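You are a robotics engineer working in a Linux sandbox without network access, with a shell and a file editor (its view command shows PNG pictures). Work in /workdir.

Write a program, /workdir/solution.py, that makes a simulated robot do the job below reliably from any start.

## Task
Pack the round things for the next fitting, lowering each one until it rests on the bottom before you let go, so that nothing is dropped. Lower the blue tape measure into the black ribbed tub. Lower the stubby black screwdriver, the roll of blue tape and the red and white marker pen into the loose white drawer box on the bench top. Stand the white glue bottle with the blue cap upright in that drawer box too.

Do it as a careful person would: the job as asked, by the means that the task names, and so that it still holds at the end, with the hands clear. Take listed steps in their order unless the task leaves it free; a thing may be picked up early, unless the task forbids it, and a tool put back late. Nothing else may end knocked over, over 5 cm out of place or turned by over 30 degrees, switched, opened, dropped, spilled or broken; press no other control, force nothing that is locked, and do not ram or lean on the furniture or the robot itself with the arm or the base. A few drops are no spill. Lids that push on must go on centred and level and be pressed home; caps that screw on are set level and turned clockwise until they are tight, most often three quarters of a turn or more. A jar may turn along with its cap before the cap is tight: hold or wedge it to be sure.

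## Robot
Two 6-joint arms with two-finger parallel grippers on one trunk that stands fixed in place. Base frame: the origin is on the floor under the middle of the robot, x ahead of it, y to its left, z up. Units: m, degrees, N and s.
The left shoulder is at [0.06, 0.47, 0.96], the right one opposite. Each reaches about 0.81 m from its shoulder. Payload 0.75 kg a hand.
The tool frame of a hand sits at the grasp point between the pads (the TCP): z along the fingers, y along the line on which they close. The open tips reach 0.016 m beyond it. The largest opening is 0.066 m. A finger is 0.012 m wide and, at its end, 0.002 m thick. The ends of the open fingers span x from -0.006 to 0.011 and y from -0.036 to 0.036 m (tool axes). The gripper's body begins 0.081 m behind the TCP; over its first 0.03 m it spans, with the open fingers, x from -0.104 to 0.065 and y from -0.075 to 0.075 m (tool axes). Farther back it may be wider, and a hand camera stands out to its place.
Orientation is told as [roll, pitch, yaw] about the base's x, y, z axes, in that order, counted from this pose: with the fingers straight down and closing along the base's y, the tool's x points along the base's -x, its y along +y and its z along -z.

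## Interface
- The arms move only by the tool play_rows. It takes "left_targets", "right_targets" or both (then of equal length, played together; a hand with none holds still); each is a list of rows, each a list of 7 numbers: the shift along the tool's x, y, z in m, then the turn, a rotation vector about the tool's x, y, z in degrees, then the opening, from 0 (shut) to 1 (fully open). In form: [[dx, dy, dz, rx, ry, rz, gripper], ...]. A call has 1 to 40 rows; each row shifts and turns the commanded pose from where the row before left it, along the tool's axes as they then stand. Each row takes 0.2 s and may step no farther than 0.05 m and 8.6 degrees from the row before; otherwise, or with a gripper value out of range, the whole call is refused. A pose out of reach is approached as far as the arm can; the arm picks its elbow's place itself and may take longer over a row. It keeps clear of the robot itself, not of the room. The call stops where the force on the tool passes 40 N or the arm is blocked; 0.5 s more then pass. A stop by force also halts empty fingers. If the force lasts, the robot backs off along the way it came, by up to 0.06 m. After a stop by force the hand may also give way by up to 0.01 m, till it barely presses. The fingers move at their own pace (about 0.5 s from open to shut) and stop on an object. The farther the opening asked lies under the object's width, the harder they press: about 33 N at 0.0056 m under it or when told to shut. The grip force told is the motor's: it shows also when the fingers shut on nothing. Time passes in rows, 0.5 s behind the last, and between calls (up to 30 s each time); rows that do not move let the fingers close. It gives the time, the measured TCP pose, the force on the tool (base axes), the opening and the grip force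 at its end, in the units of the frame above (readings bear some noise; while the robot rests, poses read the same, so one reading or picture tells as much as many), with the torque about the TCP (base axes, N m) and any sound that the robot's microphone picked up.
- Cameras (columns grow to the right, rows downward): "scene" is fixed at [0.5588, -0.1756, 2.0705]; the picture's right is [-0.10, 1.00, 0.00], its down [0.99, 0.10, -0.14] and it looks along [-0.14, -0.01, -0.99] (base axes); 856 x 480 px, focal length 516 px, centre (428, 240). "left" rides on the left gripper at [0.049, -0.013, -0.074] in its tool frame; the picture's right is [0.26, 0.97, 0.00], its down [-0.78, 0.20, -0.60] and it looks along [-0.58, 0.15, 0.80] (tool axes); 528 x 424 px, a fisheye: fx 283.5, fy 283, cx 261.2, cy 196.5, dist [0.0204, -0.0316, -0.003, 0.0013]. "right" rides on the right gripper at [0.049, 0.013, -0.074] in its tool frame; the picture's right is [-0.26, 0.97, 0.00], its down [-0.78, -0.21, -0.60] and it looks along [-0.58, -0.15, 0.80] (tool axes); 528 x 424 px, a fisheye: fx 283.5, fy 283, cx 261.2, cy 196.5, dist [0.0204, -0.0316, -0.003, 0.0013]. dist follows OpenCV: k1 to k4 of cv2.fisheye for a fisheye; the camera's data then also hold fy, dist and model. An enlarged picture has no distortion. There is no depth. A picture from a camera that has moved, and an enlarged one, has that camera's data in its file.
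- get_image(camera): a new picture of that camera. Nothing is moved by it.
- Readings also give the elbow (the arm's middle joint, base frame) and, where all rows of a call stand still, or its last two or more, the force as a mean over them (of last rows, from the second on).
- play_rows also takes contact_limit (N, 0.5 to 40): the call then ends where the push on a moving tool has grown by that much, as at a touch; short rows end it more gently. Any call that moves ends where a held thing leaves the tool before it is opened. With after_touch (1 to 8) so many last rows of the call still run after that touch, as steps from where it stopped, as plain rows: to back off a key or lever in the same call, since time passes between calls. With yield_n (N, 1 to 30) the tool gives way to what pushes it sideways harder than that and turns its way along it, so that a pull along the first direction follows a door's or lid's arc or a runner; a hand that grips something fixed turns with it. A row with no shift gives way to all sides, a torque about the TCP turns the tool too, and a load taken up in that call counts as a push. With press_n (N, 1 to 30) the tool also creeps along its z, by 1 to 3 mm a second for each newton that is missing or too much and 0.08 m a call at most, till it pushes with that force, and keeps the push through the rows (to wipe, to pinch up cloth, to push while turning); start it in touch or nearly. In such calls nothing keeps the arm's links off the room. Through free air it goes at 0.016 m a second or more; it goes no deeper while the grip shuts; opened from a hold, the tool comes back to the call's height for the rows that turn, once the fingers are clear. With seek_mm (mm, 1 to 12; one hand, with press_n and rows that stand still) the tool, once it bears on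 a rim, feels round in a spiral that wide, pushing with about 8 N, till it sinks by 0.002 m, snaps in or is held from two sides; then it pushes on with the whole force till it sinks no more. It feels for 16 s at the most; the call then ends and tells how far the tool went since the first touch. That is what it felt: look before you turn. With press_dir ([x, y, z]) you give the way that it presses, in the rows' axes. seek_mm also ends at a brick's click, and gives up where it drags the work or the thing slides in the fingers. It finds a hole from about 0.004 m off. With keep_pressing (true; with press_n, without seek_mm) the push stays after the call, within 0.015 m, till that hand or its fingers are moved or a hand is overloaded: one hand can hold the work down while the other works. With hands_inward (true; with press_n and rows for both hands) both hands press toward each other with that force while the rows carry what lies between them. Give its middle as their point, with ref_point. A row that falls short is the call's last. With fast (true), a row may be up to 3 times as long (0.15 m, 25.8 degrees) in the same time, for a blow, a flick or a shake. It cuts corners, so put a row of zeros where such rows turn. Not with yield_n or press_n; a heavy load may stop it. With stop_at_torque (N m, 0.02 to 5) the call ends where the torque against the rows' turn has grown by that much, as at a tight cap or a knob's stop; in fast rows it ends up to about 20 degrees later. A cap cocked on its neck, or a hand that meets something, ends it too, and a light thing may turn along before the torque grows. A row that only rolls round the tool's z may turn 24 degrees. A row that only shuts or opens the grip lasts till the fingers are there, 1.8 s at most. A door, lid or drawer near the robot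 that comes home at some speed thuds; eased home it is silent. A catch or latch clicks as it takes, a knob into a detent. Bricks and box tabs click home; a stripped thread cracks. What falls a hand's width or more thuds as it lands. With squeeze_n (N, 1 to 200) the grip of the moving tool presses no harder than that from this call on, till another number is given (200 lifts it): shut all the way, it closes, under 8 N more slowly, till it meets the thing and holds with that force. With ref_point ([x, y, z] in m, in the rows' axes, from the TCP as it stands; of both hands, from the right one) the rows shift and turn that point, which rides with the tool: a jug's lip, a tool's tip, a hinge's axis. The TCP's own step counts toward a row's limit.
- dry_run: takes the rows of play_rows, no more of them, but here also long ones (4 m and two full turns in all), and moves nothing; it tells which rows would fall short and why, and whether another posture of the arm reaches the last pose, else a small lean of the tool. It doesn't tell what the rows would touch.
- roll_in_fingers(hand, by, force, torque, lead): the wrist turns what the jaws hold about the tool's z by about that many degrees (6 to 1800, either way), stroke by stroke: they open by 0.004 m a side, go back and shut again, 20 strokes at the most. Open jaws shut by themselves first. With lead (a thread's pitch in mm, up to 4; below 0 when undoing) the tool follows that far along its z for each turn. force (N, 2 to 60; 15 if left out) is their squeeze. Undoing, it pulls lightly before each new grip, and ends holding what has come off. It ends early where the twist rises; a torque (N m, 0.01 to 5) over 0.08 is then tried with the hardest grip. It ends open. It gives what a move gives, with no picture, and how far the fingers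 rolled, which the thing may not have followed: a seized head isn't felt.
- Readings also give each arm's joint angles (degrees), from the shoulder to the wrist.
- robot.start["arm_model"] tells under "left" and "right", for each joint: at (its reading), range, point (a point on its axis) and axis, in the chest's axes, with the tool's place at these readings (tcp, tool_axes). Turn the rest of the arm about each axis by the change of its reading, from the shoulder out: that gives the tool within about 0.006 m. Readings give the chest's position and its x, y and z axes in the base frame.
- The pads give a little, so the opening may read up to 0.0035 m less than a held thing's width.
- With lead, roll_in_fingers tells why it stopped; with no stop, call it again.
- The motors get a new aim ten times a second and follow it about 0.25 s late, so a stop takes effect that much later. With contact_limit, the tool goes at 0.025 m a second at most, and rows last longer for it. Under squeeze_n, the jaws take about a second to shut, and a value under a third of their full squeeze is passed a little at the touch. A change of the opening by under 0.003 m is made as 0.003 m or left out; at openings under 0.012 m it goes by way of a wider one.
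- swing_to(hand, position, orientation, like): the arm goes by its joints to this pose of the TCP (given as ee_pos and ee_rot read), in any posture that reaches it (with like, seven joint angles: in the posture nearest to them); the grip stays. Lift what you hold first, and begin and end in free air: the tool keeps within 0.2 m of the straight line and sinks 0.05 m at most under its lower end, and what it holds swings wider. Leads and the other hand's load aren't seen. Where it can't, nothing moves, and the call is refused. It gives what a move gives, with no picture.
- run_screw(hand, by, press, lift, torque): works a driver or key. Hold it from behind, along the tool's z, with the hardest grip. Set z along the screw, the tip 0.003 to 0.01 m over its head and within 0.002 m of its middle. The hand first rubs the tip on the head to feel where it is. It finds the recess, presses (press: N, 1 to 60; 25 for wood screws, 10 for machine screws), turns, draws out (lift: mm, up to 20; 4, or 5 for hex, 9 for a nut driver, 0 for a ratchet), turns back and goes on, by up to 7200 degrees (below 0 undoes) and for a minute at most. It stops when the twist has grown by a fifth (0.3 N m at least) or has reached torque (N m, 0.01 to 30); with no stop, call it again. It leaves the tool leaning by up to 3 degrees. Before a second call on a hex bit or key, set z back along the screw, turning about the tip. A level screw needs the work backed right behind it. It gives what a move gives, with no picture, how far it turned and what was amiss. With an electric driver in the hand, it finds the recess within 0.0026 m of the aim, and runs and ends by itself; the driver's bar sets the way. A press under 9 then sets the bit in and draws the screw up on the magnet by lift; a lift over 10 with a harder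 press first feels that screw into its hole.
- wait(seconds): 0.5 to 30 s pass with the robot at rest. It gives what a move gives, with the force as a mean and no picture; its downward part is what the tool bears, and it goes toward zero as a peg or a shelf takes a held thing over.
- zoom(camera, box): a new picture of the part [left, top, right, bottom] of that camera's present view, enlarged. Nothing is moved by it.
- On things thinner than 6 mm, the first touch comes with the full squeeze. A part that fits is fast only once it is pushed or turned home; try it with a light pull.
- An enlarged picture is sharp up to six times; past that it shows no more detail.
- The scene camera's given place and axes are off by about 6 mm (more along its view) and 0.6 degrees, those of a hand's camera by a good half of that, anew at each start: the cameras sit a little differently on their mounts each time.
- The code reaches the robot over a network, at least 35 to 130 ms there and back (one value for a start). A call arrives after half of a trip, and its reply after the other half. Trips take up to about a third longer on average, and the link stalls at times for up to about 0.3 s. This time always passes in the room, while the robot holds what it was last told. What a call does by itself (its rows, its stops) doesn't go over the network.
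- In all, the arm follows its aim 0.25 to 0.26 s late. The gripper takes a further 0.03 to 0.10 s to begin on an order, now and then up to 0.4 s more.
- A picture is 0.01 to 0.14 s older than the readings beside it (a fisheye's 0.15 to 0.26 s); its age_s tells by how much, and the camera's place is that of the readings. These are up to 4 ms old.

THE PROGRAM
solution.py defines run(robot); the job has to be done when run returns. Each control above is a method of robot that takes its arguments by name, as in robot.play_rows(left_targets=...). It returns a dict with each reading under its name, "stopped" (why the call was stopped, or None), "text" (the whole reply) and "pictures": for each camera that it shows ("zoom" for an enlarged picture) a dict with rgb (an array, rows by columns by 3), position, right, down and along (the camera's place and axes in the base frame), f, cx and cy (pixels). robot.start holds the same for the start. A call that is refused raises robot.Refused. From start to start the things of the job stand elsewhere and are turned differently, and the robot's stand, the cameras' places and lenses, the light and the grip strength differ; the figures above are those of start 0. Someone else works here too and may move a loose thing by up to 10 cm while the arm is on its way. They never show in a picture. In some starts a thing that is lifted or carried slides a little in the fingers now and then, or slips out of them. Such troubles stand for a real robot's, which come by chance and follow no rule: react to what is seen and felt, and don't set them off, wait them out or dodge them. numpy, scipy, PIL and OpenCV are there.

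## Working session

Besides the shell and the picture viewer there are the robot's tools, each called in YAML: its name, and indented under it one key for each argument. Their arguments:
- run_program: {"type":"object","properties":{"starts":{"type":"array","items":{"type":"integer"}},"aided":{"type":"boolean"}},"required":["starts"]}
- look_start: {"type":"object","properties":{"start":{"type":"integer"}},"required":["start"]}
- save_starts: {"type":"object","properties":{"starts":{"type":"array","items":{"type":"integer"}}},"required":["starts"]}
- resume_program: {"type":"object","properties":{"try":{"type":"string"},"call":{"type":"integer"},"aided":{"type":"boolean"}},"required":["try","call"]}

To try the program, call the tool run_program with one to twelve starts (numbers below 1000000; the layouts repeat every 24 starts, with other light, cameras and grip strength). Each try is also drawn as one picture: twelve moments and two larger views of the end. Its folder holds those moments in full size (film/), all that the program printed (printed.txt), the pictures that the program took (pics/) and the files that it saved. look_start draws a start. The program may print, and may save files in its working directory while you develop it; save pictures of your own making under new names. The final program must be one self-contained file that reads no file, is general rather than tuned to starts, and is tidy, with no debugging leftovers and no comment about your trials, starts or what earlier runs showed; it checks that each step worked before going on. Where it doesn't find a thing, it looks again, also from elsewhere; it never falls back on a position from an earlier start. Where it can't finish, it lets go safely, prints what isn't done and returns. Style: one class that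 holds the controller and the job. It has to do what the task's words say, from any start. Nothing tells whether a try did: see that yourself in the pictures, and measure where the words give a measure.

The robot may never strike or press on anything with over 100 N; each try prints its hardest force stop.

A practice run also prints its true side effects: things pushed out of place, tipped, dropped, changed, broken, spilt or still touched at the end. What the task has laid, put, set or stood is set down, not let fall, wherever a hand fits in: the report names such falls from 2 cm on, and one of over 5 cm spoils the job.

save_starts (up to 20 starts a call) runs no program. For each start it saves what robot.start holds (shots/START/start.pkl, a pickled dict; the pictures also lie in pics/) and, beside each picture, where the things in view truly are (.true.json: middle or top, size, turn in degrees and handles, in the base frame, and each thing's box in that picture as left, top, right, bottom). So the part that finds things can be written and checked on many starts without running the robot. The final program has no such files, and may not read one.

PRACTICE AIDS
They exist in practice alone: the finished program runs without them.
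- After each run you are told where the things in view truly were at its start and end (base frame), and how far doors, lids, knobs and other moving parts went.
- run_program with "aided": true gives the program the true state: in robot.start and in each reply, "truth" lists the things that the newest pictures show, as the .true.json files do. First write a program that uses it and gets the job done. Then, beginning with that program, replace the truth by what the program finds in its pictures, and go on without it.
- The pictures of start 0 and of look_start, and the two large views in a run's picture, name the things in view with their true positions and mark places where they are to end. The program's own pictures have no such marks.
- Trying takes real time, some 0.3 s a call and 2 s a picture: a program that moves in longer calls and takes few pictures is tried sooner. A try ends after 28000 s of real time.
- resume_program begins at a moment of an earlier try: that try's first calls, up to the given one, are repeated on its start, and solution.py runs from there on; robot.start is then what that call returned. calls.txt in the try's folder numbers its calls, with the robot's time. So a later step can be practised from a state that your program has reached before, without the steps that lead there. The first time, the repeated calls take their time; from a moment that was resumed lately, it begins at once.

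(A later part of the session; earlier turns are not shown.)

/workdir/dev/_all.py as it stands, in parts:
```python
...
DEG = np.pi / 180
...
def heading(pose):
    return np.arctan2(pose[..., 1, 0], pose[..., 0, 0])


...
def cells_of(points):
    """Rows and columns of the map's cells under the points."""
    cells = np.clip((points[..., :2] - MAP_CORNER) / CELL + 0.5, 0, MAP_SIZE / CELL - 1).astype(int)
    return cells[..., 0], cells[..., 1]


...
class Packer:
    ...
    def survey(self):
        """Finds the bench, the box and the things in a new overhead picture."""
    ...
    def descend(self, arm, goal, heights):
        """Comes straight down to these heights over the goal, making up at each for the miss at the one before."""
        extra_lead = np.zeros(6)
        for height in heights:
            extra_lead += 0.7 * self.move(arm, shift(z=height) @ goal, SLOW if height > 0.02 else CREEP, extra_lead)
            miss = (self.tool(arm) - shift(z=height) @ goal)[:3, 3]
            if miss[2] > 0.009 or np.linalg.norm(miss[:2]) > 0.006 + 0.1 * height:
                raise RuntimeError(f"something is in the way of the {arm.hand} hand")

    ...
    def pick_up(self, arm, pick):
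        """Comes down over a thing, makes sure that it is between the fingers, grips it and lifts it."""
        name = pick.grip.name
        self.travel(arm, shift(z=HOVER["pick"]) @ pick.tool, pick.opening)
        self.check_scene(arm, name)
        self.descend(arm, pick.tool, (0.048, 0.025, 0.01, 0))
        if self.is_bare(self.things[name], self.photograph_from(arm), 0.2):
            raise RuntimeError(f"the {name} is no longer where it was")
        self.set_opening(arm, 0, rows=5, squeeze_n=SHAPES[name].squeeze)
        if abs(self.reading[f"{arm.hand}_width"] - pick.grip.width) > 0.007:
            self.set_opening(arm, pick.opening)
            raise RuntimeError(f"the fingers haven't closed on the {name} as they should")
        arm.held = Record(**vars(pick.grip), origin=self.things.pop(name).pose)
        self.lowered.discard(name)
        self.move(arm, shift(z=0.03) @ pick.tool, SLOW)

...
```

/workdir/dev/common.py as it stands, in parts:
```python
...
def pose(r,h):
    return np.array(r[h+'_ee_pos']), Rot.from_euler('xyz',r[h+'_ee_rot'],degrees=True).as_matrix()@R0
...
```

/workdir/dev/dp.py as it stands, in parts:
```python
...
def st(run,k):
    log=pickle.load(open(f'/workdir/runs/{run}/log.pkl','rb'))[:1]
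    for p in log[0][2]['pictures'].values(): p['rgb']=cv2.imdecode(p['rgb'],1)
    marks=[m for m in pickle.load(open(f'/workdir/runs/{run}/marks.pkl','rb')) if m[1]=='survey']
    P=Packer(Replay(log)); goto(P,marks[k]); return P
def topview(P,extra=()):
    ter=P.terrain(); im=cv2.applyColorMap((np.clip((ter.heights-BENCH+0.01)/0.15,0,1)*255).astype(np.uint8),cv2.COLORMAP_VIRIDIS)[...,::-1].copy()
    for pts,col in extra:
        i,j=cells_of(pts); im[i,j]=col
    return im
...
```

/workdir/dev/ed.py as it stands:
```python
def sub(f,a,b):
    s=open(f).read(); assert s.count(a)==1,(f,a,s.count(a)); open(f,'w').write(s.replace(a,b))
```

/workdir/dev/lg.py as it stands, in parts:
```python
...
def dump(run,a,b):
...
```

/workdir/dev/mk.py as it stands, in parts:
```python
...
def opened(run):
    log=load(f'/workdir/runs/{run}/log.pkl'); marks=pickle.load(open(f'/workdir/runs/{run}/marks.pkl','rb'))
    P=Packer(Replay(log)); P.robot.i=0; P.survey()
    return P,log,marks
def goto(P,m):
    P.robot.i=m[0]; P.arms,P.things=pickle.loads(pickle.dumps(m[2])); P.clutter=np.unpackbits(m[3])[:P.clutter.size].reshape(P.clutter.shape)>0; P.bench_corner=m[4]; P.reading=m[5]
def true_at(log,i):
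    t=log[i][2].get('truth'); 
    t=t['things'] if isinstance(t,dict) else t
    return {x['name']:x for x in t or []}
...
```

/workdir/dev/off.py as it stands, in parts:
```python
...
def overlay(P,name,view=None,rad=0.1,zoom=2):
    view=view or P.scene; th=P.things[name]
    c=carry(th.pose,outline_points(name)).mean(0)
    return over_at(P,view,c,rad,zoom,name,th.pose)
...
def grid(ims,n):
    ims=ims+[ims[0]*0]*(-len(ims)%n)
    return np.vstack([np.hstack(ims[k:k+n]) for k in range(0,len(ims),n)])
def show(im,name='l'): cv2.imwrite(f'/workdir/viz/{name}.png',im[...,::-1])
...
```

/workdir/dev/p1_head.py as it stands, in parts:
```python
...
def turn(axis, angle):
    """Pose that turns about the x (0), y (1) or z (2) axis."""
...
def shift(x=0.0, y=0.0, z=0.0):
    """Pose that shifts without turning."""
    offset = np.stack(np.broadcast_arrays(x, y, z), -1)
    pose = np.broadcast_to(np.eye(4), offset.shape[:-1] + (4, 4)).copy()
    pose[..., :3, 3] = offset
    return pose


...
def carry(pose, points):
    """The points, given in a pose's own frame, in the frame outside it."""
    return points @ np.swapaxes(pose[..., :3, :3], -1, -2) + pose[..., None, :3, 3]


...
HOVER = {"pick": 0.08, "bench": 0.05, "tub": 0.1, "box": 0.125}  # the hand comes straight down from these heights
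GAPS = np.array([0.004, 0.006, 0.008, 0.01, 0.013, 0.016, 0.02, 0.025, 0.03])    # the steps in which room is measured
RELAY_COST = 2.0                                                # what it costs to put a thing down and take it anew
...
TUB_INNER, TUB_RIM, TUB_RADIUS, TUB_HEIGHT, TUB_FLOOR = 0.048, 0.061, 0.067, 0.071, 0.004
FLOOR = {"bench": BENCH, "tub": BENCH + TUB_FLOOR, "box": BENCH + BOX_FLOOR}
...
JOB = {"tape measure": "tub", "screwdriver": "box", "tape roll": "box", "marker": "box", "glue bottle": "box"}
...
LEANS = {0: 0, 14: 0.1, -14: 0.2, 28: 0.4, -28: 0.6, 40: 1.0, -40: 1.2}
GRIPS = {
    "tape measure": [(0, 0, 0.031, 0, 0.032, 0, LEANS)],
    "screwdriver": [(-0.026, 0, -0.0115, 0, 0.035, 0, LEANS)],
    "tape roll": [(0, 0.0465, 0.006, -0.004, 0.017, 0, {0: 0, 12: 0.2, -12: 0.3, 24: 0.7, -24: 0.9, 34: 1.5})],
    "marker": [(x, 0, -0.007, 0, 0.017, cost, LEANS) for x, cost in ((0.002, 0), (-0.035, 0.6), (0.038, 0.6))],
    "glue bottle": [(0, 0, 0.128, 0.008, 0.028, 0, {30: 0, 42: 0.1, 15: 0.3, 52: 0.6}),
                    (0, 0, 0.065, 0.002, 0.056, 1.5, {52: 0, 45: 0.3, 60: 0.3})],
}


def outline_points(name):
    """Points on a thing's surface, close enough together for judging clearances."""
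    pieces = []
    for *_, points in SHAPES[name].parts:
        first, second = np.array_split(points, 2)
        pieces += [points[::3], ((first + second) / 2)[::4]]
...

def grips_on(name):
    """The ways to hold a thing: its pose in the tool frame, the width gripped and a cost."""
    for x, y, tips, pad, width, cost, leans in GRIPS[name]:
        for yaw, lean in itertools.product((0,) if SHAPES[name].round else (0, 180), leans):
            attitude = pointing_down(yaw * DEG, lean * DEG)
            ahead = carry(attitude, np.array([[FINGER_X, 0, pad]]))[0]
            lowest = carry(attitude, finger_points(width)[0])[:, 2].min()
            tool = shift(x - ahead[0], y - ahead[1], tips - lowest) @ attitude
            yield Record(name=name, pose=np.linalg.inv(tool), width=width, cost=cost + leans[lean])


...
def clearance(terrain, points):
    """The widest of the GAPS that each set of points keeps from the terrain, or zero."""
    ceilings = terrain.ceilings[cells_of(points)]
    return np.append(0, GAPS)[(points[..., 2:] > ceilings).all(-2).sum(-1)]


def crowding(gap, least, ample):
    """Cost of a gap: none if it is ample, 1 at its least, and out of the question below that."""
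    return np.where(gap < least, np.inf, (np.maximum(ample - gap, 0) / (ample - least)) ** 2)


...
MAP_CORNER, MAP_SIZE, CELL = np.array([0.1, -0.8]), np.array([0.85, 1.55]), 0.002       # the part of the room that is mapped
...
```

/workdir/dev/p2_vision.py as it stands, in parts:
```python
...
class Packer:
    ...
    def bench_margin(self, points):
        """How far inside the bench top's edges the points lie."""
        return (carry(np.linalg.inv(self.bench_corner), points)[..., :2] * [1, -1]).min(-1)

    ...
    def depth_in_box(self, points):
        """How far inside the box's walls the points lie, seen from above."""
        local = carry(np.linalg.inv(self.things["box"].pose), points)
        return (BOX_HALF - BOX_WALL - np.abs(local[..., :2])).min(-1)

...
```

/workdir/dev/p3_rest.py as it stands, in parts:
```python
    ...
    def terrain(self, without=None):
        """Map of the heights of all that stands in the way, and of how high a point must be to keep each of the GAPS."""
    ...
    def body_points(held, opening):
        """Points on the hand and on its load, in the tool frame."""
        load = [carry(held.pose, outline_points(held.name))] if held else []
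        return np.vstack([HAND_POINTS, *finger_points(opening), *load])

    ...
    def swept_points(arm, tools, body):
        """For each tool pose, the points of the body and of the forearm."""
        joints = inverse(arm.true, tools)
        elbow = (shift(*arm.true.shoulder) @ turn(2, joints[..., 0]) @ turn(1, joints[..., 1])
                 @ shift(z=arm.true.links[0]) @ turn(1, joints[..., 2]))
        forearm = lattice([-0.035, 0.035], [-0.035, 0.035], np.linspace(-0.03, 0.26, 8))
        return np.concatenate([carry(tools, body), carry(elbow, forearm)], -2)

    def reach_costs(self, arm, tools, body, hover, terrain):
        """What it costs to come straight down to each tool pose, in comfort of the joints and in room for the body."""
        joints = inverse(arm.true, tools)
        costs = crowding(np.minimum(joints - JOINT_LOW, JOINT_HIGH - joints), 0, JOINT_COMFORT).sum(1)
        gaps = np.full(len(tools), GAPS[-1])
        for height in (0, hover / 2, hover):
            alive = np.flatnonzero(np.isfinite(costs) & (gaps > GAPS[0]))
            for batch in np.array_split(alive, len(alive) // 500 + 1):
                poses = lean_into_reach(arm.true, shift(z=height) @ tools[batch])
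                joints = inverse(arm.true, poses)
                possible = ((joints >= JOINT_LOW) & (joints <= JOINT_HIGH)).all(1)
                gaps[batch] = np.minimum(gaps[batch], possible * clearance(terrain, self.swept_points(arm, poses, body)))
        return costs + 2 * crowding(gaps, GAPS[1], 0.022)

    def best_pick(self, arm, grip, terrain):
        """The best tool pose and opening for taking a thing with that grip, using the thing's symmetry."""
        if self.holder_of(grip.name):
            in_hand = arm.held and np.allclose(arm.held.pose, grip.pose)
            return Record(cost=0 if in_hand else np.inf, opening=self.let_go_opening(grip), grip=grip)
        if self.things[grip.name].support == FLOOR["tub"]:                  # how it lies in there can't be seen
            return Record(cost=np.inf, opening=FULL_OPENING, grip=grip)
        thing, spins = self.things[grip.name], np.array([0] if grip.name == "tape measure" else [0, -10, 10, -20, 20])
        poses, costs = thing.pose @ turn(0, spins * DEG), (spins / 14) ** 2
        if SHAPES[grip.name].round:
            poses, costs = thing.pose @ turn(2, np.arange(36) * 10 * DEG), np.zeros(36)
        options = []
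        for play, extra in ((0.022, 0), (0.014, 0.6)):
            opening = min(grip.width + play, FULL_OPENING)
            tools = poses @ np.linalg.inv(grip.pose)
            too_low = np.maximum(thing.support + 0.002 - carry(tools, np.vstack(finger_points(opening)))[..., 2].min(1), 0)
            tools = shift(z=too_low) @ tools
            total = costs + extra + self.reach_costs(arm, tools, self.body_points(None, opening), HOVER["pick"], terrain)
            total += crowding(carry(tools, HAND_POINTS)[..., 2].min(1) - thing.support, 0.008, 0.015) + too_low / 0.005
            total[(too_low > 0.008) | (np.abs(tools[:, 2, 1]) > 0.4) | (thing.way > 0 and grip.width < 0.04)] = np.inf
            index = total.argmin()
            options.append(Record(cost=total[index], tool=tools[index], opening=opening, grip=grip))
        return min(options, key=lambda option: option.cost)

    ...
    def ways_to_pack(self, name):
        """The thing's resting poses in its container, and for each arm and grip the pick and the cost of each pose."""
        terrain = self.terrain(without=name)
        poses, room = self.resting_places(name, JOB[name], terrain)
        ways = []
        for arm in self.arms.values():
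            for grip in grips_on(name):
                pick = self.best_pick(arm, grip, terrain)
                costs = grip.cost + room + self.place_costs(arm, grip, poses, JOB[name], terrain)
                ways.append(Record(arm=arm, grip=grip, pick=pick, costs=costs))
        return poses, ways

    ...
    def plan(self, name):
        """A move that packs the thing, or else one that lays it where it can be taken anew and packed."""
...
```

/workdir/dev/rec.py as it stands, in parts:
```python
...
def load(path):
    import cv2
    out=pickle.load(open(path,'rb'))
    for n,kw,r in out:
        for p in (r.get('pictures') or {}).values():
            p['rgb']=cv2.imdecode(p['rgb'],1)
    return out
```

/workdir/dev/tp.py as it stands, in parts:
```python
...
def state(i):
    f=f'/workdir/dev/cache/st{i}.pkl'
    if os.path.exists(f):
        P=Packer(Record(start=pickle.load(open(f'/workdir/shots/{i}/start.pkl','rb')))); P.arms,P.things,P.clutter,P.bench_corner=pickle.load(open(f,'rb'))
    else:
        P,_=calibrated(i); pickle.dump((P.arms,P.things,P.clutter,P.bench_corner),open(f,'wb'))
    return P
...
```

```bash
cd /workdir/dev; cat /workdir/runs/021_start43/notes.txt | head -40; cat > dp4.py <<'E'
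from mk import *
P,log,marks=opened('021_start43')
sv=[m for m in marks if m[1]=='survey']
goto(P,sv[3]); P.survey()
th=P.things['screwdriver']; print(th.pose, heading(th.pose)/DEG)
T=None
for i in range(sv[3][0],sv[3][0]+5):
    t=true_at(log,i)
    if t: T=t
for n,x in T.items(): print(n,{k:v for k,v in x.items() if k not in('name','box')})
a,b=overlay(P,'screwdriver',rad=0.16,zoom=2)
c=th.pose[:3,3]; i,j=cells_of(c[None]); i=int(i[0]); j=int(j[0])
from dp import topview
tv=topview(P)[max(i-80,0):i+80,j-80:j+80]
tv=cv2.resize(tv,(640,640),interpolation=cv2.INTER_NEAREST)
show(np.hstack([a,b,tv]))
E
python dp4.py
```

```text
[9 7s] survey {'box': 0.89, 'tape r': 0.95, 'marker': 0.87, 'tape m': 0.81, 'screwd': 0.77, 'glue b': 0.76, 'tub': 0.67}
[31 60s] plan tape measure right tub cost 1.1 lean 0 [ 0.323 -0.243  0.867] [ 0.37  -0.098  0.824]
[38 69s] descended [0.6 1.  0.9] [2.8, 2.6, 6.6]
[41 74s] picked 0.0315 32.8
[48 83s] descended [ 0.7  0.5 -0.4] [3.4, 4.1, 3.3]
[58 94s] rests [-0.6  1.2 -0.9] [-1.9, -4.3, -3.1]
[66 105s] survey {'box': 0.88, 'tape r': 1.03, 'marker': 0.95, 'screwd': 0.85, 'glue b': 0.85, 'tub': 0.8, 'tape m': 0.0}
[66 105s] plan screwdriver right box cost 9.2 lean 40 [ 0.394 -0.356  0.843] [ 0.602 -0.099  0.844]
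[73 123s] descended [2.3 0.8 4.5] [-0.9, -2.9, 14.5]
[74 123s] !! pick_up the screwdriver is no longer where it was
[80 128s] survey {'box': 0.88, 'tape r': 1.03, 'marker': 0.95, 'glue b': 0.85, 'tub': 0.8, 'screwd': 0.7, 'tape m': 0.0}
[80 128s] !! plan the screwdriver can't be reached
[84 128s] survey {'box': 0.88, 'tape r': 1.03, 'marker': 0.95, 'glue b': 0.84, 'tub': 0.79, 'screwd': 0.78, 'tape m': 0.0}
[84 128s] plan tape roll left box cost 11.6 lean 34 [0.417 0.278 0.844] [0.613 0.069 0.828]
[91 162s] descended [0.3 0.1 0.6] [3.1, 0.7, 6.3]
[94 166s] picked 0.0183 22.4
[102 178s] descended [ 1.4 -0.9  0.6] [-17.2, 12.2, 0.9]
[111 188s] rests [ 0.8 -1.1 -0.1] [-0.5, 0.1, -1.7]
[119 199s] survey {'box': 0.89, 'tape r': 0.95, 'marker': 0.95, 'glue b': 0.83, 'tub': 0.79, 'screwd': 0.78, 'tape m': 0.0}
[119 199s] plan marker right box cost 8.6 lean 40 [0.249 0.125 0.84 ] [ 0.626 -0.1    0.837]
[126 218s] descended [ 0.7 -0.5  0.4] [3.4, 5.4, 5.8]
[129 222s] picked 0.0156 32.8
[136 233s] descended [-0.4  0.2 -0.9] [6.1, 4.1, 5.0]
[147 246s] rests [ 1.6  0.6 -3.1] [5.3, 4.3, -1.6]
[155 257s] survey {'box': 0.87, 'tape r': 0.95, 'marker': 0.89, 'glue b': 0.84, 'tub': 0.8, 'screwd': 0.79, 'tape m': 0.0}
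[155 257s] !! plan the screwdriver can't be reached
[159 257s] survey {'box': 0.87, 'tape r': 0.95, 'marker': 0.89, 'glue b': 0.84, 'tub': 0.81, 'screwd': 0.79, 'tape m': 0.0}
[159 257s] !! plan the screwdriver can't be reached
[163 257s] survey {'box': 0.87, 'tape r': 0.95, 'marker': 0.89, 'glue b': 0.84, 'tub': 0.8, 'screwd': 0.78, 'tape m': 0.0}
[163 257s] !! plan the screwdriver can't be reached
[167 257s] survey {'box': 0.87, 'tape r': 0.95, 'marker': 0.89, 'glue b': 0.84, 'tub': 0.8, 'screwd': 0.79, 'tape m': 0.0}
[167 257s] !! plan the screwdriver can't be reached
[171 257s] survey {'box': 0.87, 'tape r': 0.95, 'marker': 0.89, 'glue b': 0.84, 'tub': 0.8, 'screwd': 0.78, 'tape m': 0.0}
[171 257s] plan glue bottle left box cost 7.5 lean 52 [0.409 0.463 0.964] [ 0.548 -0.011  0.828]
[178 323s] descended [-0.2 -0.4  0.2] [1.3, -0.4, 6.4]
[181 328s] picked 0.0276 19.1
[189 341s] descended [-0.4 -1.7  0.1] [2.3, -2.7, 4.0]
[198 353s] rests [-0.2 -0.7  0. ] [-7.5, 9.4, -3.9]
[206 364s] survey {'box': 0.87, 'tape r': 0.94, 'marker': 0.89, 'tub': 0.8, 'screwd': 0.79, 'glue b': 0.77, 'tape m': 0.0}
[206 364s] !! plan the screwdriver can't be reached
[[-0.696  0.718  0.     0.438]
 [-0.718 -0.696  0.    -0.356]
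 [ 0.     0.     1.     0.836]
 [ 0.     0.     0.     1.   ]] -134.125
tape measure {'centre': [0.361, -0.101, 0.857], 'size': [0.072, 0.032, 0.067], 'yaw': 150.0, 'tilt': 1, 'foot_top_z': [0.824, 0.891]}
ribbed tub {'centre': [0.363, -0.101, 0.855], 'size': [0.134, 0.131, 0.071], 'yaw': 99.0, 'tilt': 0, 'foot_top_z': [0.82, 0.891]}
stubby screwdriver {'centre': [0.428, -0.359, 0.836], 'size': [0.095, 0.036, 0.033], 'yaw': -134.0, 'tilt': 0, 'foot_top_z': [0.82, 0.853], 'handles': [[0.446, -0.34, 0.836]]}
drawer box {'centre': [0.647, 0.013, 0.87], 'size': [0.523, 0.345, 0.1], 'yaw': -94.0, 'tilt': 0, 'foot_top_z': [0.82, 0.92]}
masking tape {'centre': [0.361, 0.268, 0.832], 'size': [0.112, 0.112, 0.025], 'yaw': -83.0, 'tilt': 0, 'foot_top_z': [0.82, 0.845]}
marker pen {'centre': [0.242, 0.118, 0.829], 'size': [0.135, 0.02, 0.018], 'yaw': 116.0, 'tilt': 0, 'foot_top_z': [0.82, 0.838]}
glue bottle {'centre': [0.403, 0.46, 0.902], 'size': [0.056, 0.056, 0.164], 'yaw': 49.0, 'tilt': 0, 'foot_top_z': [0.82, 0.984]}
glue bottle cap {'centre': [0.403, 0.46, 0.976], 'size': [0.019, 0.019, 0.028], 'yaw': 49.0, 'tilt': 0, 'foot_top_z': [0.962, 0.99]}
cross screwdriver {'centre': [0.61, 0.46, 0.835], 'size': [0.204, 0.034, 0.031], 'yaw': 5.0, 'tilt': 0, 'foot_top_z': [0.82, 0.851], 'handles': [[0.554, 0.455, 0.835]]}
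drawer pull {'centre': [0.785, 0.454, 0.825], 'size': [0.109, 0.027, 0.01], 'yaw': -87.0, 'tilt': 0, 'foot_top_z': [0.82, 0.83]}
```

View /workdir/viz/l.png

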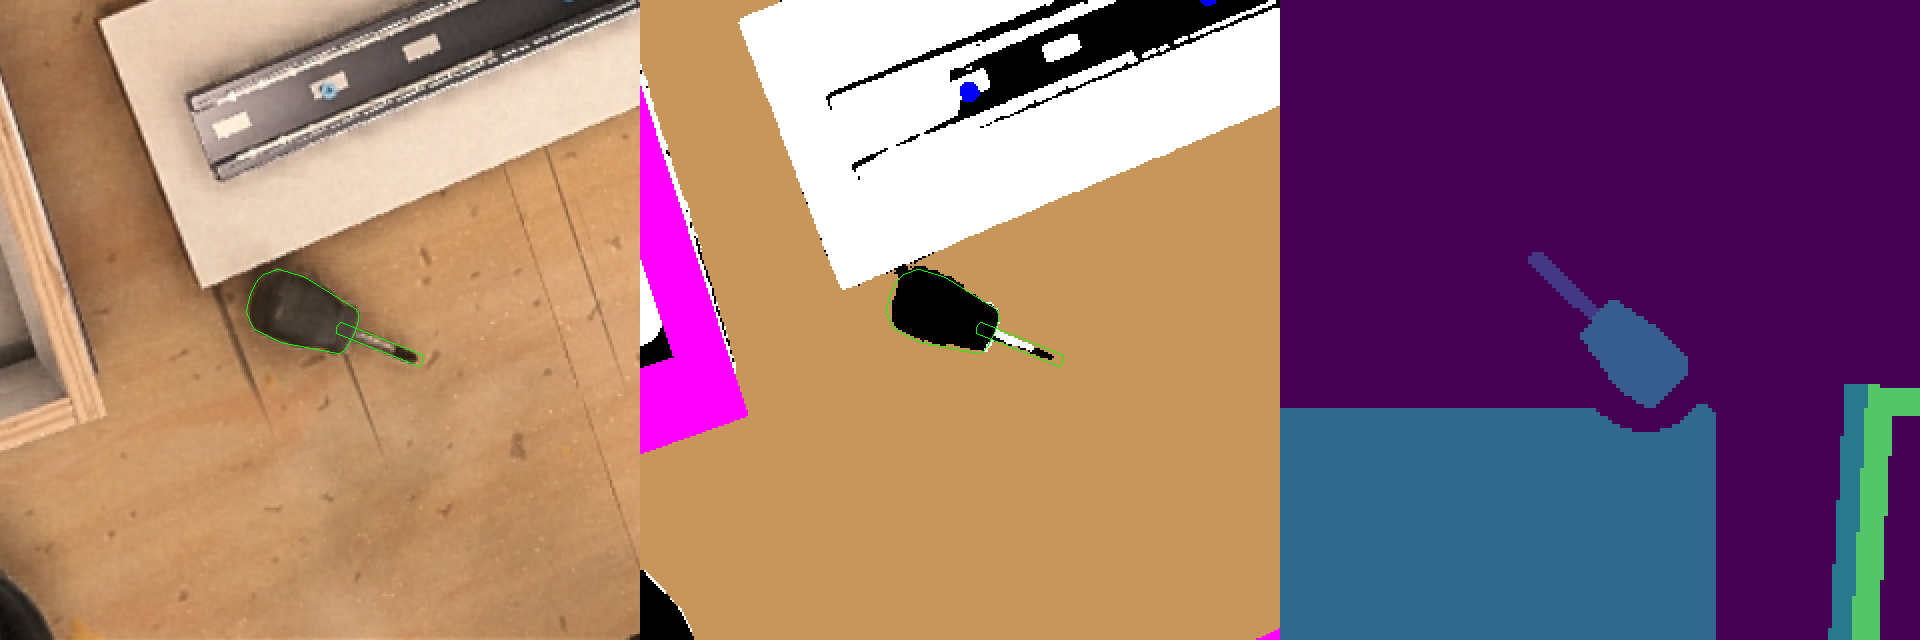

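```bash
cd /workdir/dev; ls /workdir/runs | tr '\n' ' '; cat > mv.py <<'E'
from mk import *
from dp import topview
ims=[]
for d in sorted(glob.glob('/workdir/runs/0*_start*/marks.pkl')):
    run=d.split('/')[-2]
    if '179' in run or not os.path.exists(f'/workdir/runs/{run}/notes.txt'): continue
    txt=open(f'/workdir/runs/{run}/notes.txt').read()
    if 'no longer' not in txt and 'in the way' not in txt and "haven't" not in txt: continue
    log=pickle.load(open(f'/workdir/runs/{run}/log.pkl','rb')); last={}; prev=None
    for i in range(len(log)):
        if log[i][0]!='zoom' and i: continue
        for n,x in true_at(log,i).items():
            if n in last and 0.02<np.linalg.norm(np.subtract(x['centre'],last[n][1]['centre']))<0.13 and 'cap' not in n:
                grips=[k for k in range(last[n][0],i) if 'squeeze_n' in log[k][1]]
                if not grips: print(run,last[n][0],i,n,last[n][1]['centre'],last[n][1].get('yaw'),'->',x['centre'],x.get('yaw'),x.get('tilt'))
            last[n]=(i,x)
E
python mv.py; grep -h -o '"name": "[^"]*"' /workdir/shots/*/pics/*.true.json | sort | uniq -c
```

```text
003_start0 004_start0 004_start10 004_start9 005_start8 006_start0 006_start1 007_start10 007_start11 007_start12 007_start13 007_start2 007_start3 007_start4 007_start5 007_start6 007_start7 007_start8 007_start9 008_start14 008_start15 008_start16 008_start17 008_start18 008_start19 008_start20 008_start21 008_start22 008_start23 009_start0 010_start0 010_start3 010_start7 011_start0 012_start1 012_start2 012_start3 012_start4 012_start5 012_start6 012_start7 012_start8 013_start10 013_start11 013_start12 013_start13 013_start14 013_start15 013_start16 013_start17 013_start18 013_start9 014_start1027 014_start2028 014_start24 014_start25 014_start30 014_start43 014_start44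 014_start45 014_start46 014_start47 020_start179 021_start1027 021_start179 021_start192 021_start24 021_start25 021_start30 021_start43 021_start44 012_start1 73 84 stubby screwdriver [0.288, -0.34, 0.836] 156.0 -> [0.307, -0.4, 0.836] 148.0 64
012_start5 145 156 marker pen [0.356, 0.031, 0.829] 0.0 -> [0.399, 0.082, 0.829] -1.0 18
012_start7 144 155 marker pen [0.311, 0.002, 0.829] 118.0 -> [0.372, 0.045, 0.83] 95.0 90
013_start12 102 113 stubby screwdriver [0.423, 0.143, 0.836] 60.0 -> [0.409, 0.227, 0.834] 58.0 100
013_start13 102 113 masking tape [0.327, 0.248, 0.832] -169.0 -> [0.38, 0.307, 0.832] -171.0 0
013_start9 102 113 stubby screwdriver [0.3, 0.058, 0.836] 5.0 -> [0.367, 0.031, 0.836] 3.0 0
014_start1027 65 76 stubby screwdriver [0.367, -0.38, 0.836] -128.0 -> [0.388, -0.283, 0.836] -130.0 0
014_start24 102 113 stubby screwdriver [0.344, -0.044, 0.836] -13.0 -> [0.408, -0.071, 0.836] -14.0 0
021_start25 101 111 masking tape [0.332, 0.332, 0.832] -27.0 -> [0.362, 0.28, 0.832] -26.0 0
021_start43 65 76 stubby screwdriver [0.367, -0.38, 0.836] -128.0 -> [0.428, -0.359, 0.836] -134.0 0
    420 "name": "drawer box"
    402 "name": "glue bottle cap"
    420 "name": "glue bottle"
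    420 "name": "marker pen"
    420 "name": "masking tape"
    420 "name": "ribbed tub"
      6 "name": "second runner screw"
     42 "name": "side panel"
    420 "name": "stubby screwdriver"
    420 "name": "tape measure"
      9 "name": "third runner screw"
```

```bash
cd /workdir/dev; python - <<'E'
import json,glob
seen=0
for f in sorted(glob.glob('/workdir/shots/*/pics/*.true.json')):
    for t in json.load(open(f))['things']:
        if t['name'] in('side panel','second runner screw') and seen<8: print(f,t); seen+=1
print(json.load(open('/workdir/shots/0/pics/000_scene.true.json')))
E
cat /workdir/runs/021_start43/printed.txt | head -20; ls /workdir/runs/021_start43; cat tp.py
```

```text
/workdir/shots/123/pics/000_left.true.json {'name': 'side panel', 'centre': [0.645, -0.55, 0.835], 'size': [0.4, 0.14, 0.03], 'yaw': -90.0, 'tilt': 0, 'foot_top_z': [0.82, 0.849], 'box': [-49, 129, -35, 153]}
/workdir/shots/123/pics/000_right.true.json {'name': 'side panel', 'centre': [0.645, -0.55, 0.835], 'size': [0.4, 0.14, 0.03], 'yaw': -90.0, 'tilt': 0, 'foot_top_z': [0.82, 0.849], 'box': [269, 200, 403, 289]}
/workdir/shots/123/pics/000_scene.true.json {'name': 'side panel', 'centre': [0.645, -0.55, 0.835], 'size': [0.4, 0.14, 0.03], 'yaw': -90.0, 'tilt': 0, 'foot_top_z': [0.82, 0.849], 'box': [193, 338, 389, 455]}
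/workdir/shots/125/pics/000_left.true.json {'name': 'second runner screw', 'centre': [0.645, -0.57, 0.847], 'moves': 'slides', 'axis': [0.0, 0.0, -1.0], 'now': 0.0, 'shut_open': [0.0, 0.012], 'box': [-48, 157, -44, 162]}
/workdir/shots/125/pics/000_right.true.json {'name': 'second runner screw', 'centre': [0.645, -0.57, 0.847], 'moves': 'slides', 'axis': [0.0, 0.0, -1.0], 'now': 0.0, 'shut_open': [0.0, 0.012]}
/workdir/shots/125/pics/000_scene.true.json {'name': 'second runner screw', 'centre': [0.645, -0.57, 0.847], 'moves': 'slides', 'axis': [0.0, 0.0, -1.0], 'now': 0.0, 'shut_open': [0.0, 0.012]}
/workdir/shots/132/pics/000_left.true.json {'name': 'side panel', 'centre': [0.595, -0.45, 0.835], 'size': [0.4, 0.14, 0.03], 'yaw': -90.0, 'tilt': 0, 'foot_top_z': [0.82, 0.849]}
/workdir/shots/132/pics/000_right.true.json {'name': 'side panel', 'centre': [0.595, -0.45, 0.835], 'size': [0.4, 0.14, 0.03], 'yaw': -90.0, 'tilt': 0, 'foot_top_z': [0.82, 0.849], 'box': [184, 162, 372, 251]}
{'time_s': 0.0, 'things': [{'name': 'tape measure', 'centre': [0.579, -0.294, 0.853], 'size': [0.072, 0.032, 0.067], 'yaw': 94.0, 'tilt': 1, 'foot_top_z': [0.82, 0.887], 'box': [365, 308, 397, 325]}, {'name': 'ribbed tub', 'centre': [0.382, -0.168, 0.855], 'size': [0.134, 0.131, 0.071], 'yaw': -4.0, 'tilt': 0, 'foot_top_z': [0.82, 0.891], 'box': [413, 207, 471, 265]}, {'name': 'stubby screwdriver', 'centre': [0.455, -0.418, 0.836], 'size': [0.095, 0.036, 0.033], 'yaw': 84.0, 'tilt': 0, 'foot_top_z': [0.82, 0.853], 'handles': [[0.452, -0.444, 0.836]], 'box': [315, 249, 354, 266]}, {'name': 'drawer box', 'centre': [0.65, 0.05, 0.87], 'size': [0.523, 0.345, 0.1], 'yaw': -90.0, 'tilt': 0, 'foot_top_z': [0.82, 0.92], 'box': [406, 275, 650, 458]}, {'name': 'masking tape', 'centre': [0.359, 0.338, 0.832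], 'size': [0.112, 0.112, 0.025], 'yaw': -177.0, 'tilt': 0, 'foot_top_z': [0.82, 0.845], 'box': [626, 225, 678, 272]}, {'name': 'marker pen', 'centre': [0.352, 0.017, 0.829], 'size': [0.135, 0.02, 0.018], 'yaw': -23.0, 'tilt': 0, 'foot_top_z': [0.82, 0.838], 'box': [503, 208, 534, 260]}, {'name': 'glue bottle', 'centre': [0.523, 0.384, 0.902], 'size': [0.056, 0.056, 0.164], 'yaw': -99.0, 'tilt': 0, 'foot_top_z': [0.82, 0.984], 'box': [655, 307, 702, 333]}, {'name': 'glue bottle cap', 'centre': [0.523, 0.384, 0.976], 'size': [0.019, 0.019, 0.028], 'yaw': -99.0, 'tilt': 0, 'foot_top_z': [0.962, 0.99], 'box': [692, 315, 708, 324]}]}
Trouble: the screwdriver is no longer where it was
Trouble: the screwdriver can't be reached
Trouble: the screwdriver can't be reached
Trouble: the screwdriver can't be reached
Trouble: the screwdriver can't be reached
Trouble: the screwdriver can't be reached
Trouble: the screwdriver can't be reached
Trouble: the screwdriver can't be reached
Not done: the screwdriver has not been set down in the box.
calls.txt
film
film.png
log.pkl
marks.pkl
notes.txt
pics
printed.txt
solution.py
from off import *
def state(i):
    f=f'/workdir/dev/cache/st{i}.pkl'
    if os.path.exists(f):
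        P=Packer(Record(start=pickle.load(open(f'/workdir/shots/{i}/start.pkl','rb')))); P.arms,P.things,P.clutter,P.bench_corner=pickle.load(open(f,'rb'))
    else:
        P,_=calibrated(i); pickle.dump((P.arms,P.things,P.clutter,P.bench_corner),open(f,'wb'))
    return P
def lean(t): return np.arccos(-t[2,2])/DEG
def sim(P,verbose=True):
    s=''; t=time.time(); ok=True
    for name in JOB:
        for k in range(3):
            try: p=P.plan(name)
            except RuntimeError as e: s+=f'| {name[:6]} FAIL'; ok=False; break
            ter=P.terrain(without=name); g=p.pick.grip; tool=p.pose@np.linalg.inv(g.pose)
            gp=clearance(ter,P.swept_points(p.arm,p.pick.tool,P.body_points(None,p.pick.opening))); gl=clearance(ter,P.swept_points(p.arm,tool,P.body_points(g,P.let_go_opening(g))))
            s+=f"|{name[:6:5] if k==0 else '>'} {p.arm.hand[0]} l{lean(p.pick.tool):.0f} g{gp*1e3:.0f},{gl*1e3:.0f} e{inverse(p.arm.true,p.pick.tool)[2]/DEG:.0f},{inverse(p.arm.true,tool)[2]/DEG:.0f} "
            P.things[name]=Record(name=name,pose=p.pose,way=0,support=p.pose[2,3]-SHAPES[name].rests[0][2,3])
            if p.destination!='bench': break
            P.relays[name]+=1
    return ok,s+f'{time.time()-t:.0f}s'
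if __name__=='__main__':
  for i in (list(map(int,sys.argv[1:])) or range(24)):
    print(f'{i:2d}',sim(state(i))[1],flush=True)
```

View /workdir/start0/pics/000_scene.png

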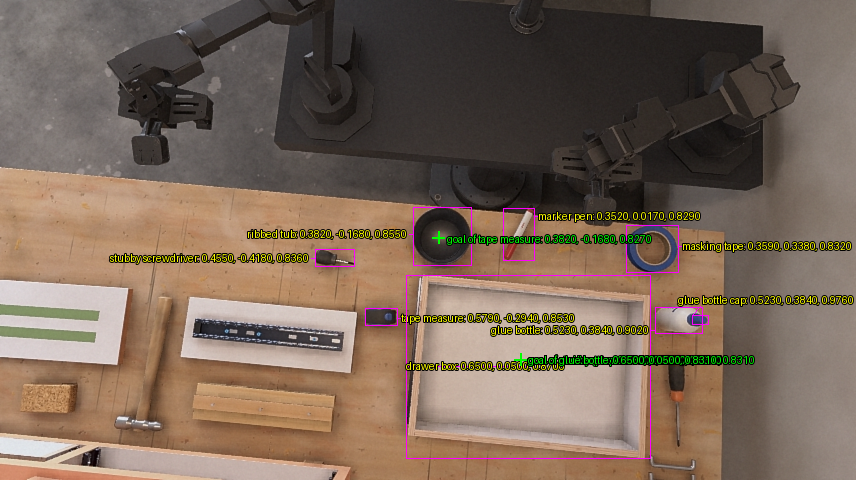

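```bash
cd /workdir/dev; cp p1_head.py p1.bak4; cp p2_vision.py p2.bak4; cp p3_rest.py p3.bak4; cat > mc2.py <<'E'
"""how often does a shove leave a thing without any pick?"""
from tp import *
from multiprocessing import Pool
cv2.setNumThreads(1)
def shoved(i,name,seed,margin=0.004):
    P=state(i); rng=np.random.default_rng([i,list(JOB).index(name),seed])
    for n in JOB:
        if n==name: break
        if n!='tape measure': P.things.pop(n); P.tries[n]=99
        else: P.things[n]=Record(name=n,pose=P.things['tub'].pose@shift(z=TUB_FLOOR),way=0,support=FLOOR['tub']); P.lowered.add(n)
    th=P.things.pop(name); ter=P.terrain(); room=cv2.distanceTransform((ter.heights==0).astype(np.uint8),cv2.DIST_L2,5)*CELL
    for k in range(300):
        r=rng.uniform(0.06,0.1); a=rng.uniform(0,2*np.pi); m=th.pose[:3,3]
        at=lambda f:shift(f*r*np.cos(a),f*r*np.sin(a))@shift(*m)@turn(2,f*yaw)@shift(*-m)@th.pose
        yaw=rng.normal(0,8*DEG); pose=at(1); pts=carry(pose,outline_points(name))
        gap=min(room[cells_of(carry(at(f),outline_points(name)))].min() for f in (0.5,0.75,1))
        if gap>=margin and P.bench_margin(pts).min()>0.005 and P.depth_in_box(pts).max()<0:
            th.pose=pose; break
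    P.things[name]=th
    return P,room[cells_of(carry(th.pose,outline_points(name)))].min()
def pickable(P,name,ter):
    for g in grips_on(name):
        for arm in P.arms.values():
            if np.isfinite(P.best_pick(arm,g,ter).cost): return True
    return False
def one(a):
    P,gap=shoved(*a); name=a[1]; P.delays[name]=4
    if pickable(P,name,P.terrain(without=name)): return a,gap,'ok'
    keep=P.things; P.things={name:keep[name]}; P.clutter=P.clutter&False
    return a,gap,'tight' if pickable(P,name,P.terrain(without=name)) else 'far'
if __name__=='__main__':
    jobs=[(i,n,s) for i in range(24) for n in JOB for s in range(int(sys.argv[1]))]
    res=Pool(2).map(one,jobs); pickle.dump(res,open('cache/mc2.pkl','wb'))
    for n in JOB: print(n,{k:sum(r[0][1]==n and r[2]==k for r in res) for k in('ok','tight','far')})
E
time python mc2.py 10
```

```text
tape measure {'ok': 212, 'tight': 24, 'far': 4}
screwdriver {'ok': 236, 'tight': 4, 'far': 0}
tape roll {'ok': 240, 'tight': 0, 'far': 0}
marker {'ok': 235, 'tight': 5, 'far': 0}
glue bottle {'ok': 240, 'tight': 0, 'far': 0}
real	3m16.860s
user	5m40.984s
sys	0m41.524s
```

```bash
cd /workdir/dev; cat > mc3.py <<'E'
from mc2 import *
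from dp import topview
res=pickle.load(open('cache/mc2.pkl','rb')); ims=[]
for a,gap,k in res:
    if k=='ok': continue
    P,_=shoved(*a); c=P.things[a[1]].pose[:3,3]; i,j=cells_of(c[None]); i=int(i[0])+100; j=int(j[0])+100
    tv=np.pad(topview(P),((100,100),(100,100),(0,0)))[i-90:i+90,j-90:j+90].copy()
    cv2.putText(tv,f'{a[0]} {a[1][:6]} {k} {gap*1e3:.0f}',(2,12),0,0.42,(255,255,255)); tv[:,0]=255; tv[0]=255
    ims.append(tv)
show(grid(ims,8))
E
python mc3.py
```

```text
(no output)
```

View /workdir/viz/l.png

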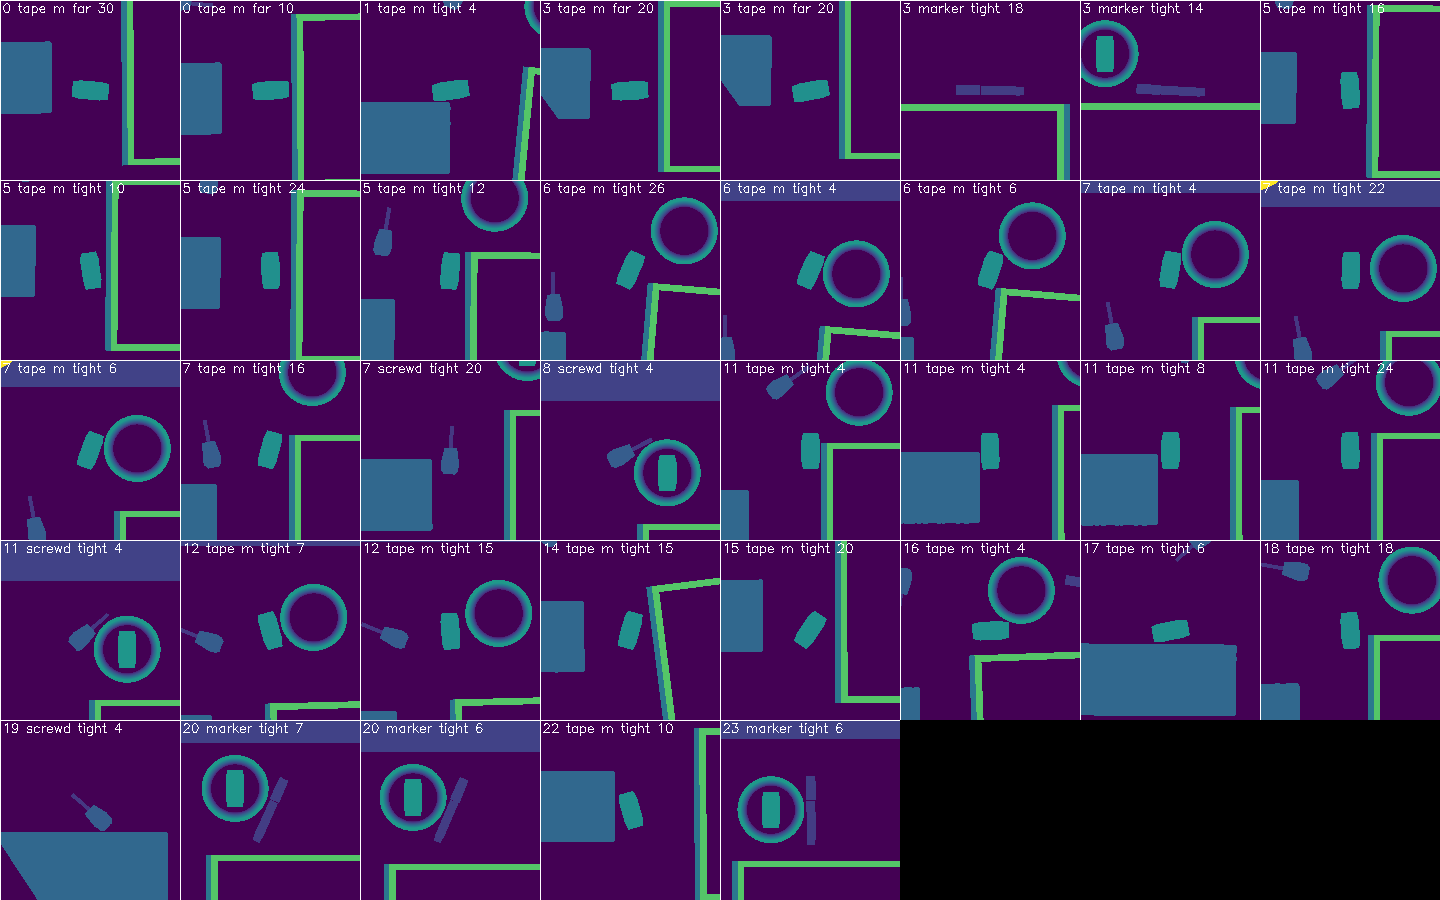

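```bash
cd /workdir/dev; cat > e1.py <<'E'
from ed import sub
sub('p1_head.py','GAPS = np.array([0.004, 0.006, 0.008, 0.01, 0.013, 0.016, 0.02, 0.025, 0.03])    # the steps in which room is measured',
 'GAPS = np.array([2, 4, 6, 8, 10, 13, 16, 20, 25, 30]) / 1000    # the steps in which room is measured')
sub('p1_head.py','''                    (0, 0, 0.065, 0.002, 0.056, 1.5, {52: 0, 45: 0.3, 60: 0.3})],
}
''','''                    (0, 0, 0.065, 0.002, 0.056, 1.5, {52: 0, 45: 0.3, 60: 0.3})],
}
# Less sure grips, for a thing that lies so close to something that the fingers have no room for the others.
SPARE_GRIPS = {
    "tape measure": [(0, 0, 0.047, 0.006, 0.031, 1, LEANS)],
    "screwdriver": [(-0.005, 0, -0.008, 0.004, 0.029, 1, LEANS), (0.024, 0, -0.012, 0.008, 0.005, 2, LEANS)],
    "marker": [(x, 0, -0.005, 0.006, 0.017, 1.5, LEANS) for x in (-0.056, 0.058)],
}
''')
sub('p1_head.py','''def grips_on(name):
    """The ways to hold a thing: its pose in the tool frame, the width gripped and a cost."""
    for x, y, tips, pad, width, cost, leans in GRIPS[name]:
''','''def grips_on(name, spare):
    """The ways to hold a thing: its pose in the tool frame, the width gripped and a cost."""
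    for x, y, tips, pad, width, cost, leans in GRIPS[name] + (SPARE_GRIPS.get(name, []) if spare else []):
''')
sub('p3_rest.py','''    def reach_costs(self, arm, tools, body, hover, terrain):''','''    def reach_costs(self, arm, tools, body, hover, terrain, least_gap=0.006):''')
sub('p3_rest.py','''np.isfinite(costs) & (gaps > GAPS[0]))''','''np.isfinite(costs) & (gaps >= least_gap))''')
sub('p3_rest.py','''        return costs + 2 * crowding(gaps, GAPS[1], 0.022)''','''        return costs + 2 * crowding(gaps, least_gap, 0.022) + 1000 * np.maximum(0.006 - gaps, 0)''')
sub('p3_rest.py','''        """The best tool pose and opening for taking a thing with that grip, using the thing's symmetry."""''',
'''        """The best tool pose and opening for taking a thing with that grip, using the thing's symmetry.

        For a thing that has had to wait, the fingers may pass closer to it and to its neighbours.
        """''')
sub('p3_rest.py','''        options = []
        for play, extra in ((0.022, 0), (0.014, 0.6)):
''','''        options, snug = [], self.delays[grip.name] > 1
        for play, extra in [(0.022, 0), (0.014, 0.6)] + [(0.008, 3)] * snug:
''')
sub('p3_rest.py','''            total = costs + extra + self.reach_costs(arm, tools, self.body_points(None, opening), HOVER["pick"], terrain)
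''','''            body = self.body_points(None, opening)
            total = costs + extra + self.reach_costs(arm, tools, body, HOVER["pick"], terrain, 0.002 if snug else 0.006)
''')
sub('p3_rest.py','for grip in grips_on(name):','for grip in grips_on(name, spare=self.delays[name] > 0):')
sub('mc2.py','grips_on(name)','grips_on(name,True)')
E
python e1.py; cat > mc4.py <<'E'
from mc2 import *
res=pickle.load(open('cache/mc2.pkl','rb'))
def f(r):
    P,gap=shoved(*r[0]); name=r[0][1]; out=''
    for d in (1,2):
        P.delays[name]=d
        try: p=P.plan(name)
        except RuntimeError as e: out+=' x'; continue
        g=p.pick.grip; out+=f" d{d} {p.arm.hand[0]} {p.destination} {p.cost:.0f} w{g.width*1e3:.0f} play{(p.pick.opening-g.width)*1e3:.0f} gap{clearance(P.terrain(without=name),P.swept_points(p.arm,p.pick.tool,P.body_points(None,p.pick.opening)))*1e3:.0f}"; break
    return f'{r[0][0]} {name[:6]} {r[2]} {gap*1e3:.0f}:'+out
print(' | '.join(Pool(2).map(f,[r for r in res if r[2]!='ok'])))
E
time python mc4.py
```

```text
0 tape m far 30: x x | 0 tape m far 10: x x | 1 tape m tight 4: d1 r tub 4 w31 play22 gap8 | 3 tape m far 20: x x | 3 tape m far 20: x x | 3 marker tight 18: d1 l box 9 w17 play14 gap6 | 3 marker tight 14: x d2 r bench 12 w17 play14 gap2 | 5 tape m tight 16: x x | 5 tape m tight 10: x x | 5 tape m tight 24: x d2 r tub 10 w31 play14 gap2 | 5 tape m tight 12: x x | 6 tape m tight 26: d1 r tub 4 w31 play14 gap8 | 6 tape m tight 4: x x | 6 tape m tight 6: d1 r tub 4 w31 play22 gap6 | 7 tape m tight 4: x d2 r tub 12 w31 play8 gap2 | 7 tape m tight 22: x d2 r tub 6 w31 play14 gap4 | 7 tape m tight 6: x x | 7 tape m tight 16: d1 r tub 6 w31 play14 gap6 | 7 screwd tight 20: d1 r box 5 w5 play22 gap25 | 8 screwd tight 4: x d2 r box 7 w35 play14 gap4 |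 11 tape m tight 4: x x | 11 tape m tight 4: d1 r tub 4 w31 play22 gap6 | 11 tape m tight 8: d1 r tub 4 w31 play22 gap8 | 11 tape m tight 24: d1 r tub 5 w31 play14 gap6 | 11 screwd tight 4: x x | 12 tape m tight 7: x x | 12 tape m tight 15: x d2 r tub 10 w31 play14 gap2 | 14 tape m tight 15: x d2 r tub 9 w31 play14 gap2 | 15 tape m tight 20: x x | 16 tape m tight 4: x d2 r tub 9 w31 play14 gap2 | 17 tape m tight 6: d1 r tub 4 w31 play22 gap6 | 18 tape m tight 18: d1 r tub 5 w31 play14 gap8 | 19 screwd tight 4: d1 r box 10 w5 play22 gap30 | 20 marker tight 7: d1 r box 10 w17 play14 gap6 | 20 marker tight 6: d1 l box 4 w17 play14 gap13 | 22 tape m tight 10: d1 r tub 4 w31 play22 gap6 | 23 marker tight 6: d1 l box 5 w17 play14 gap8
real	4m8.819s
user	7m47.949s
sys	0m7.054s
```

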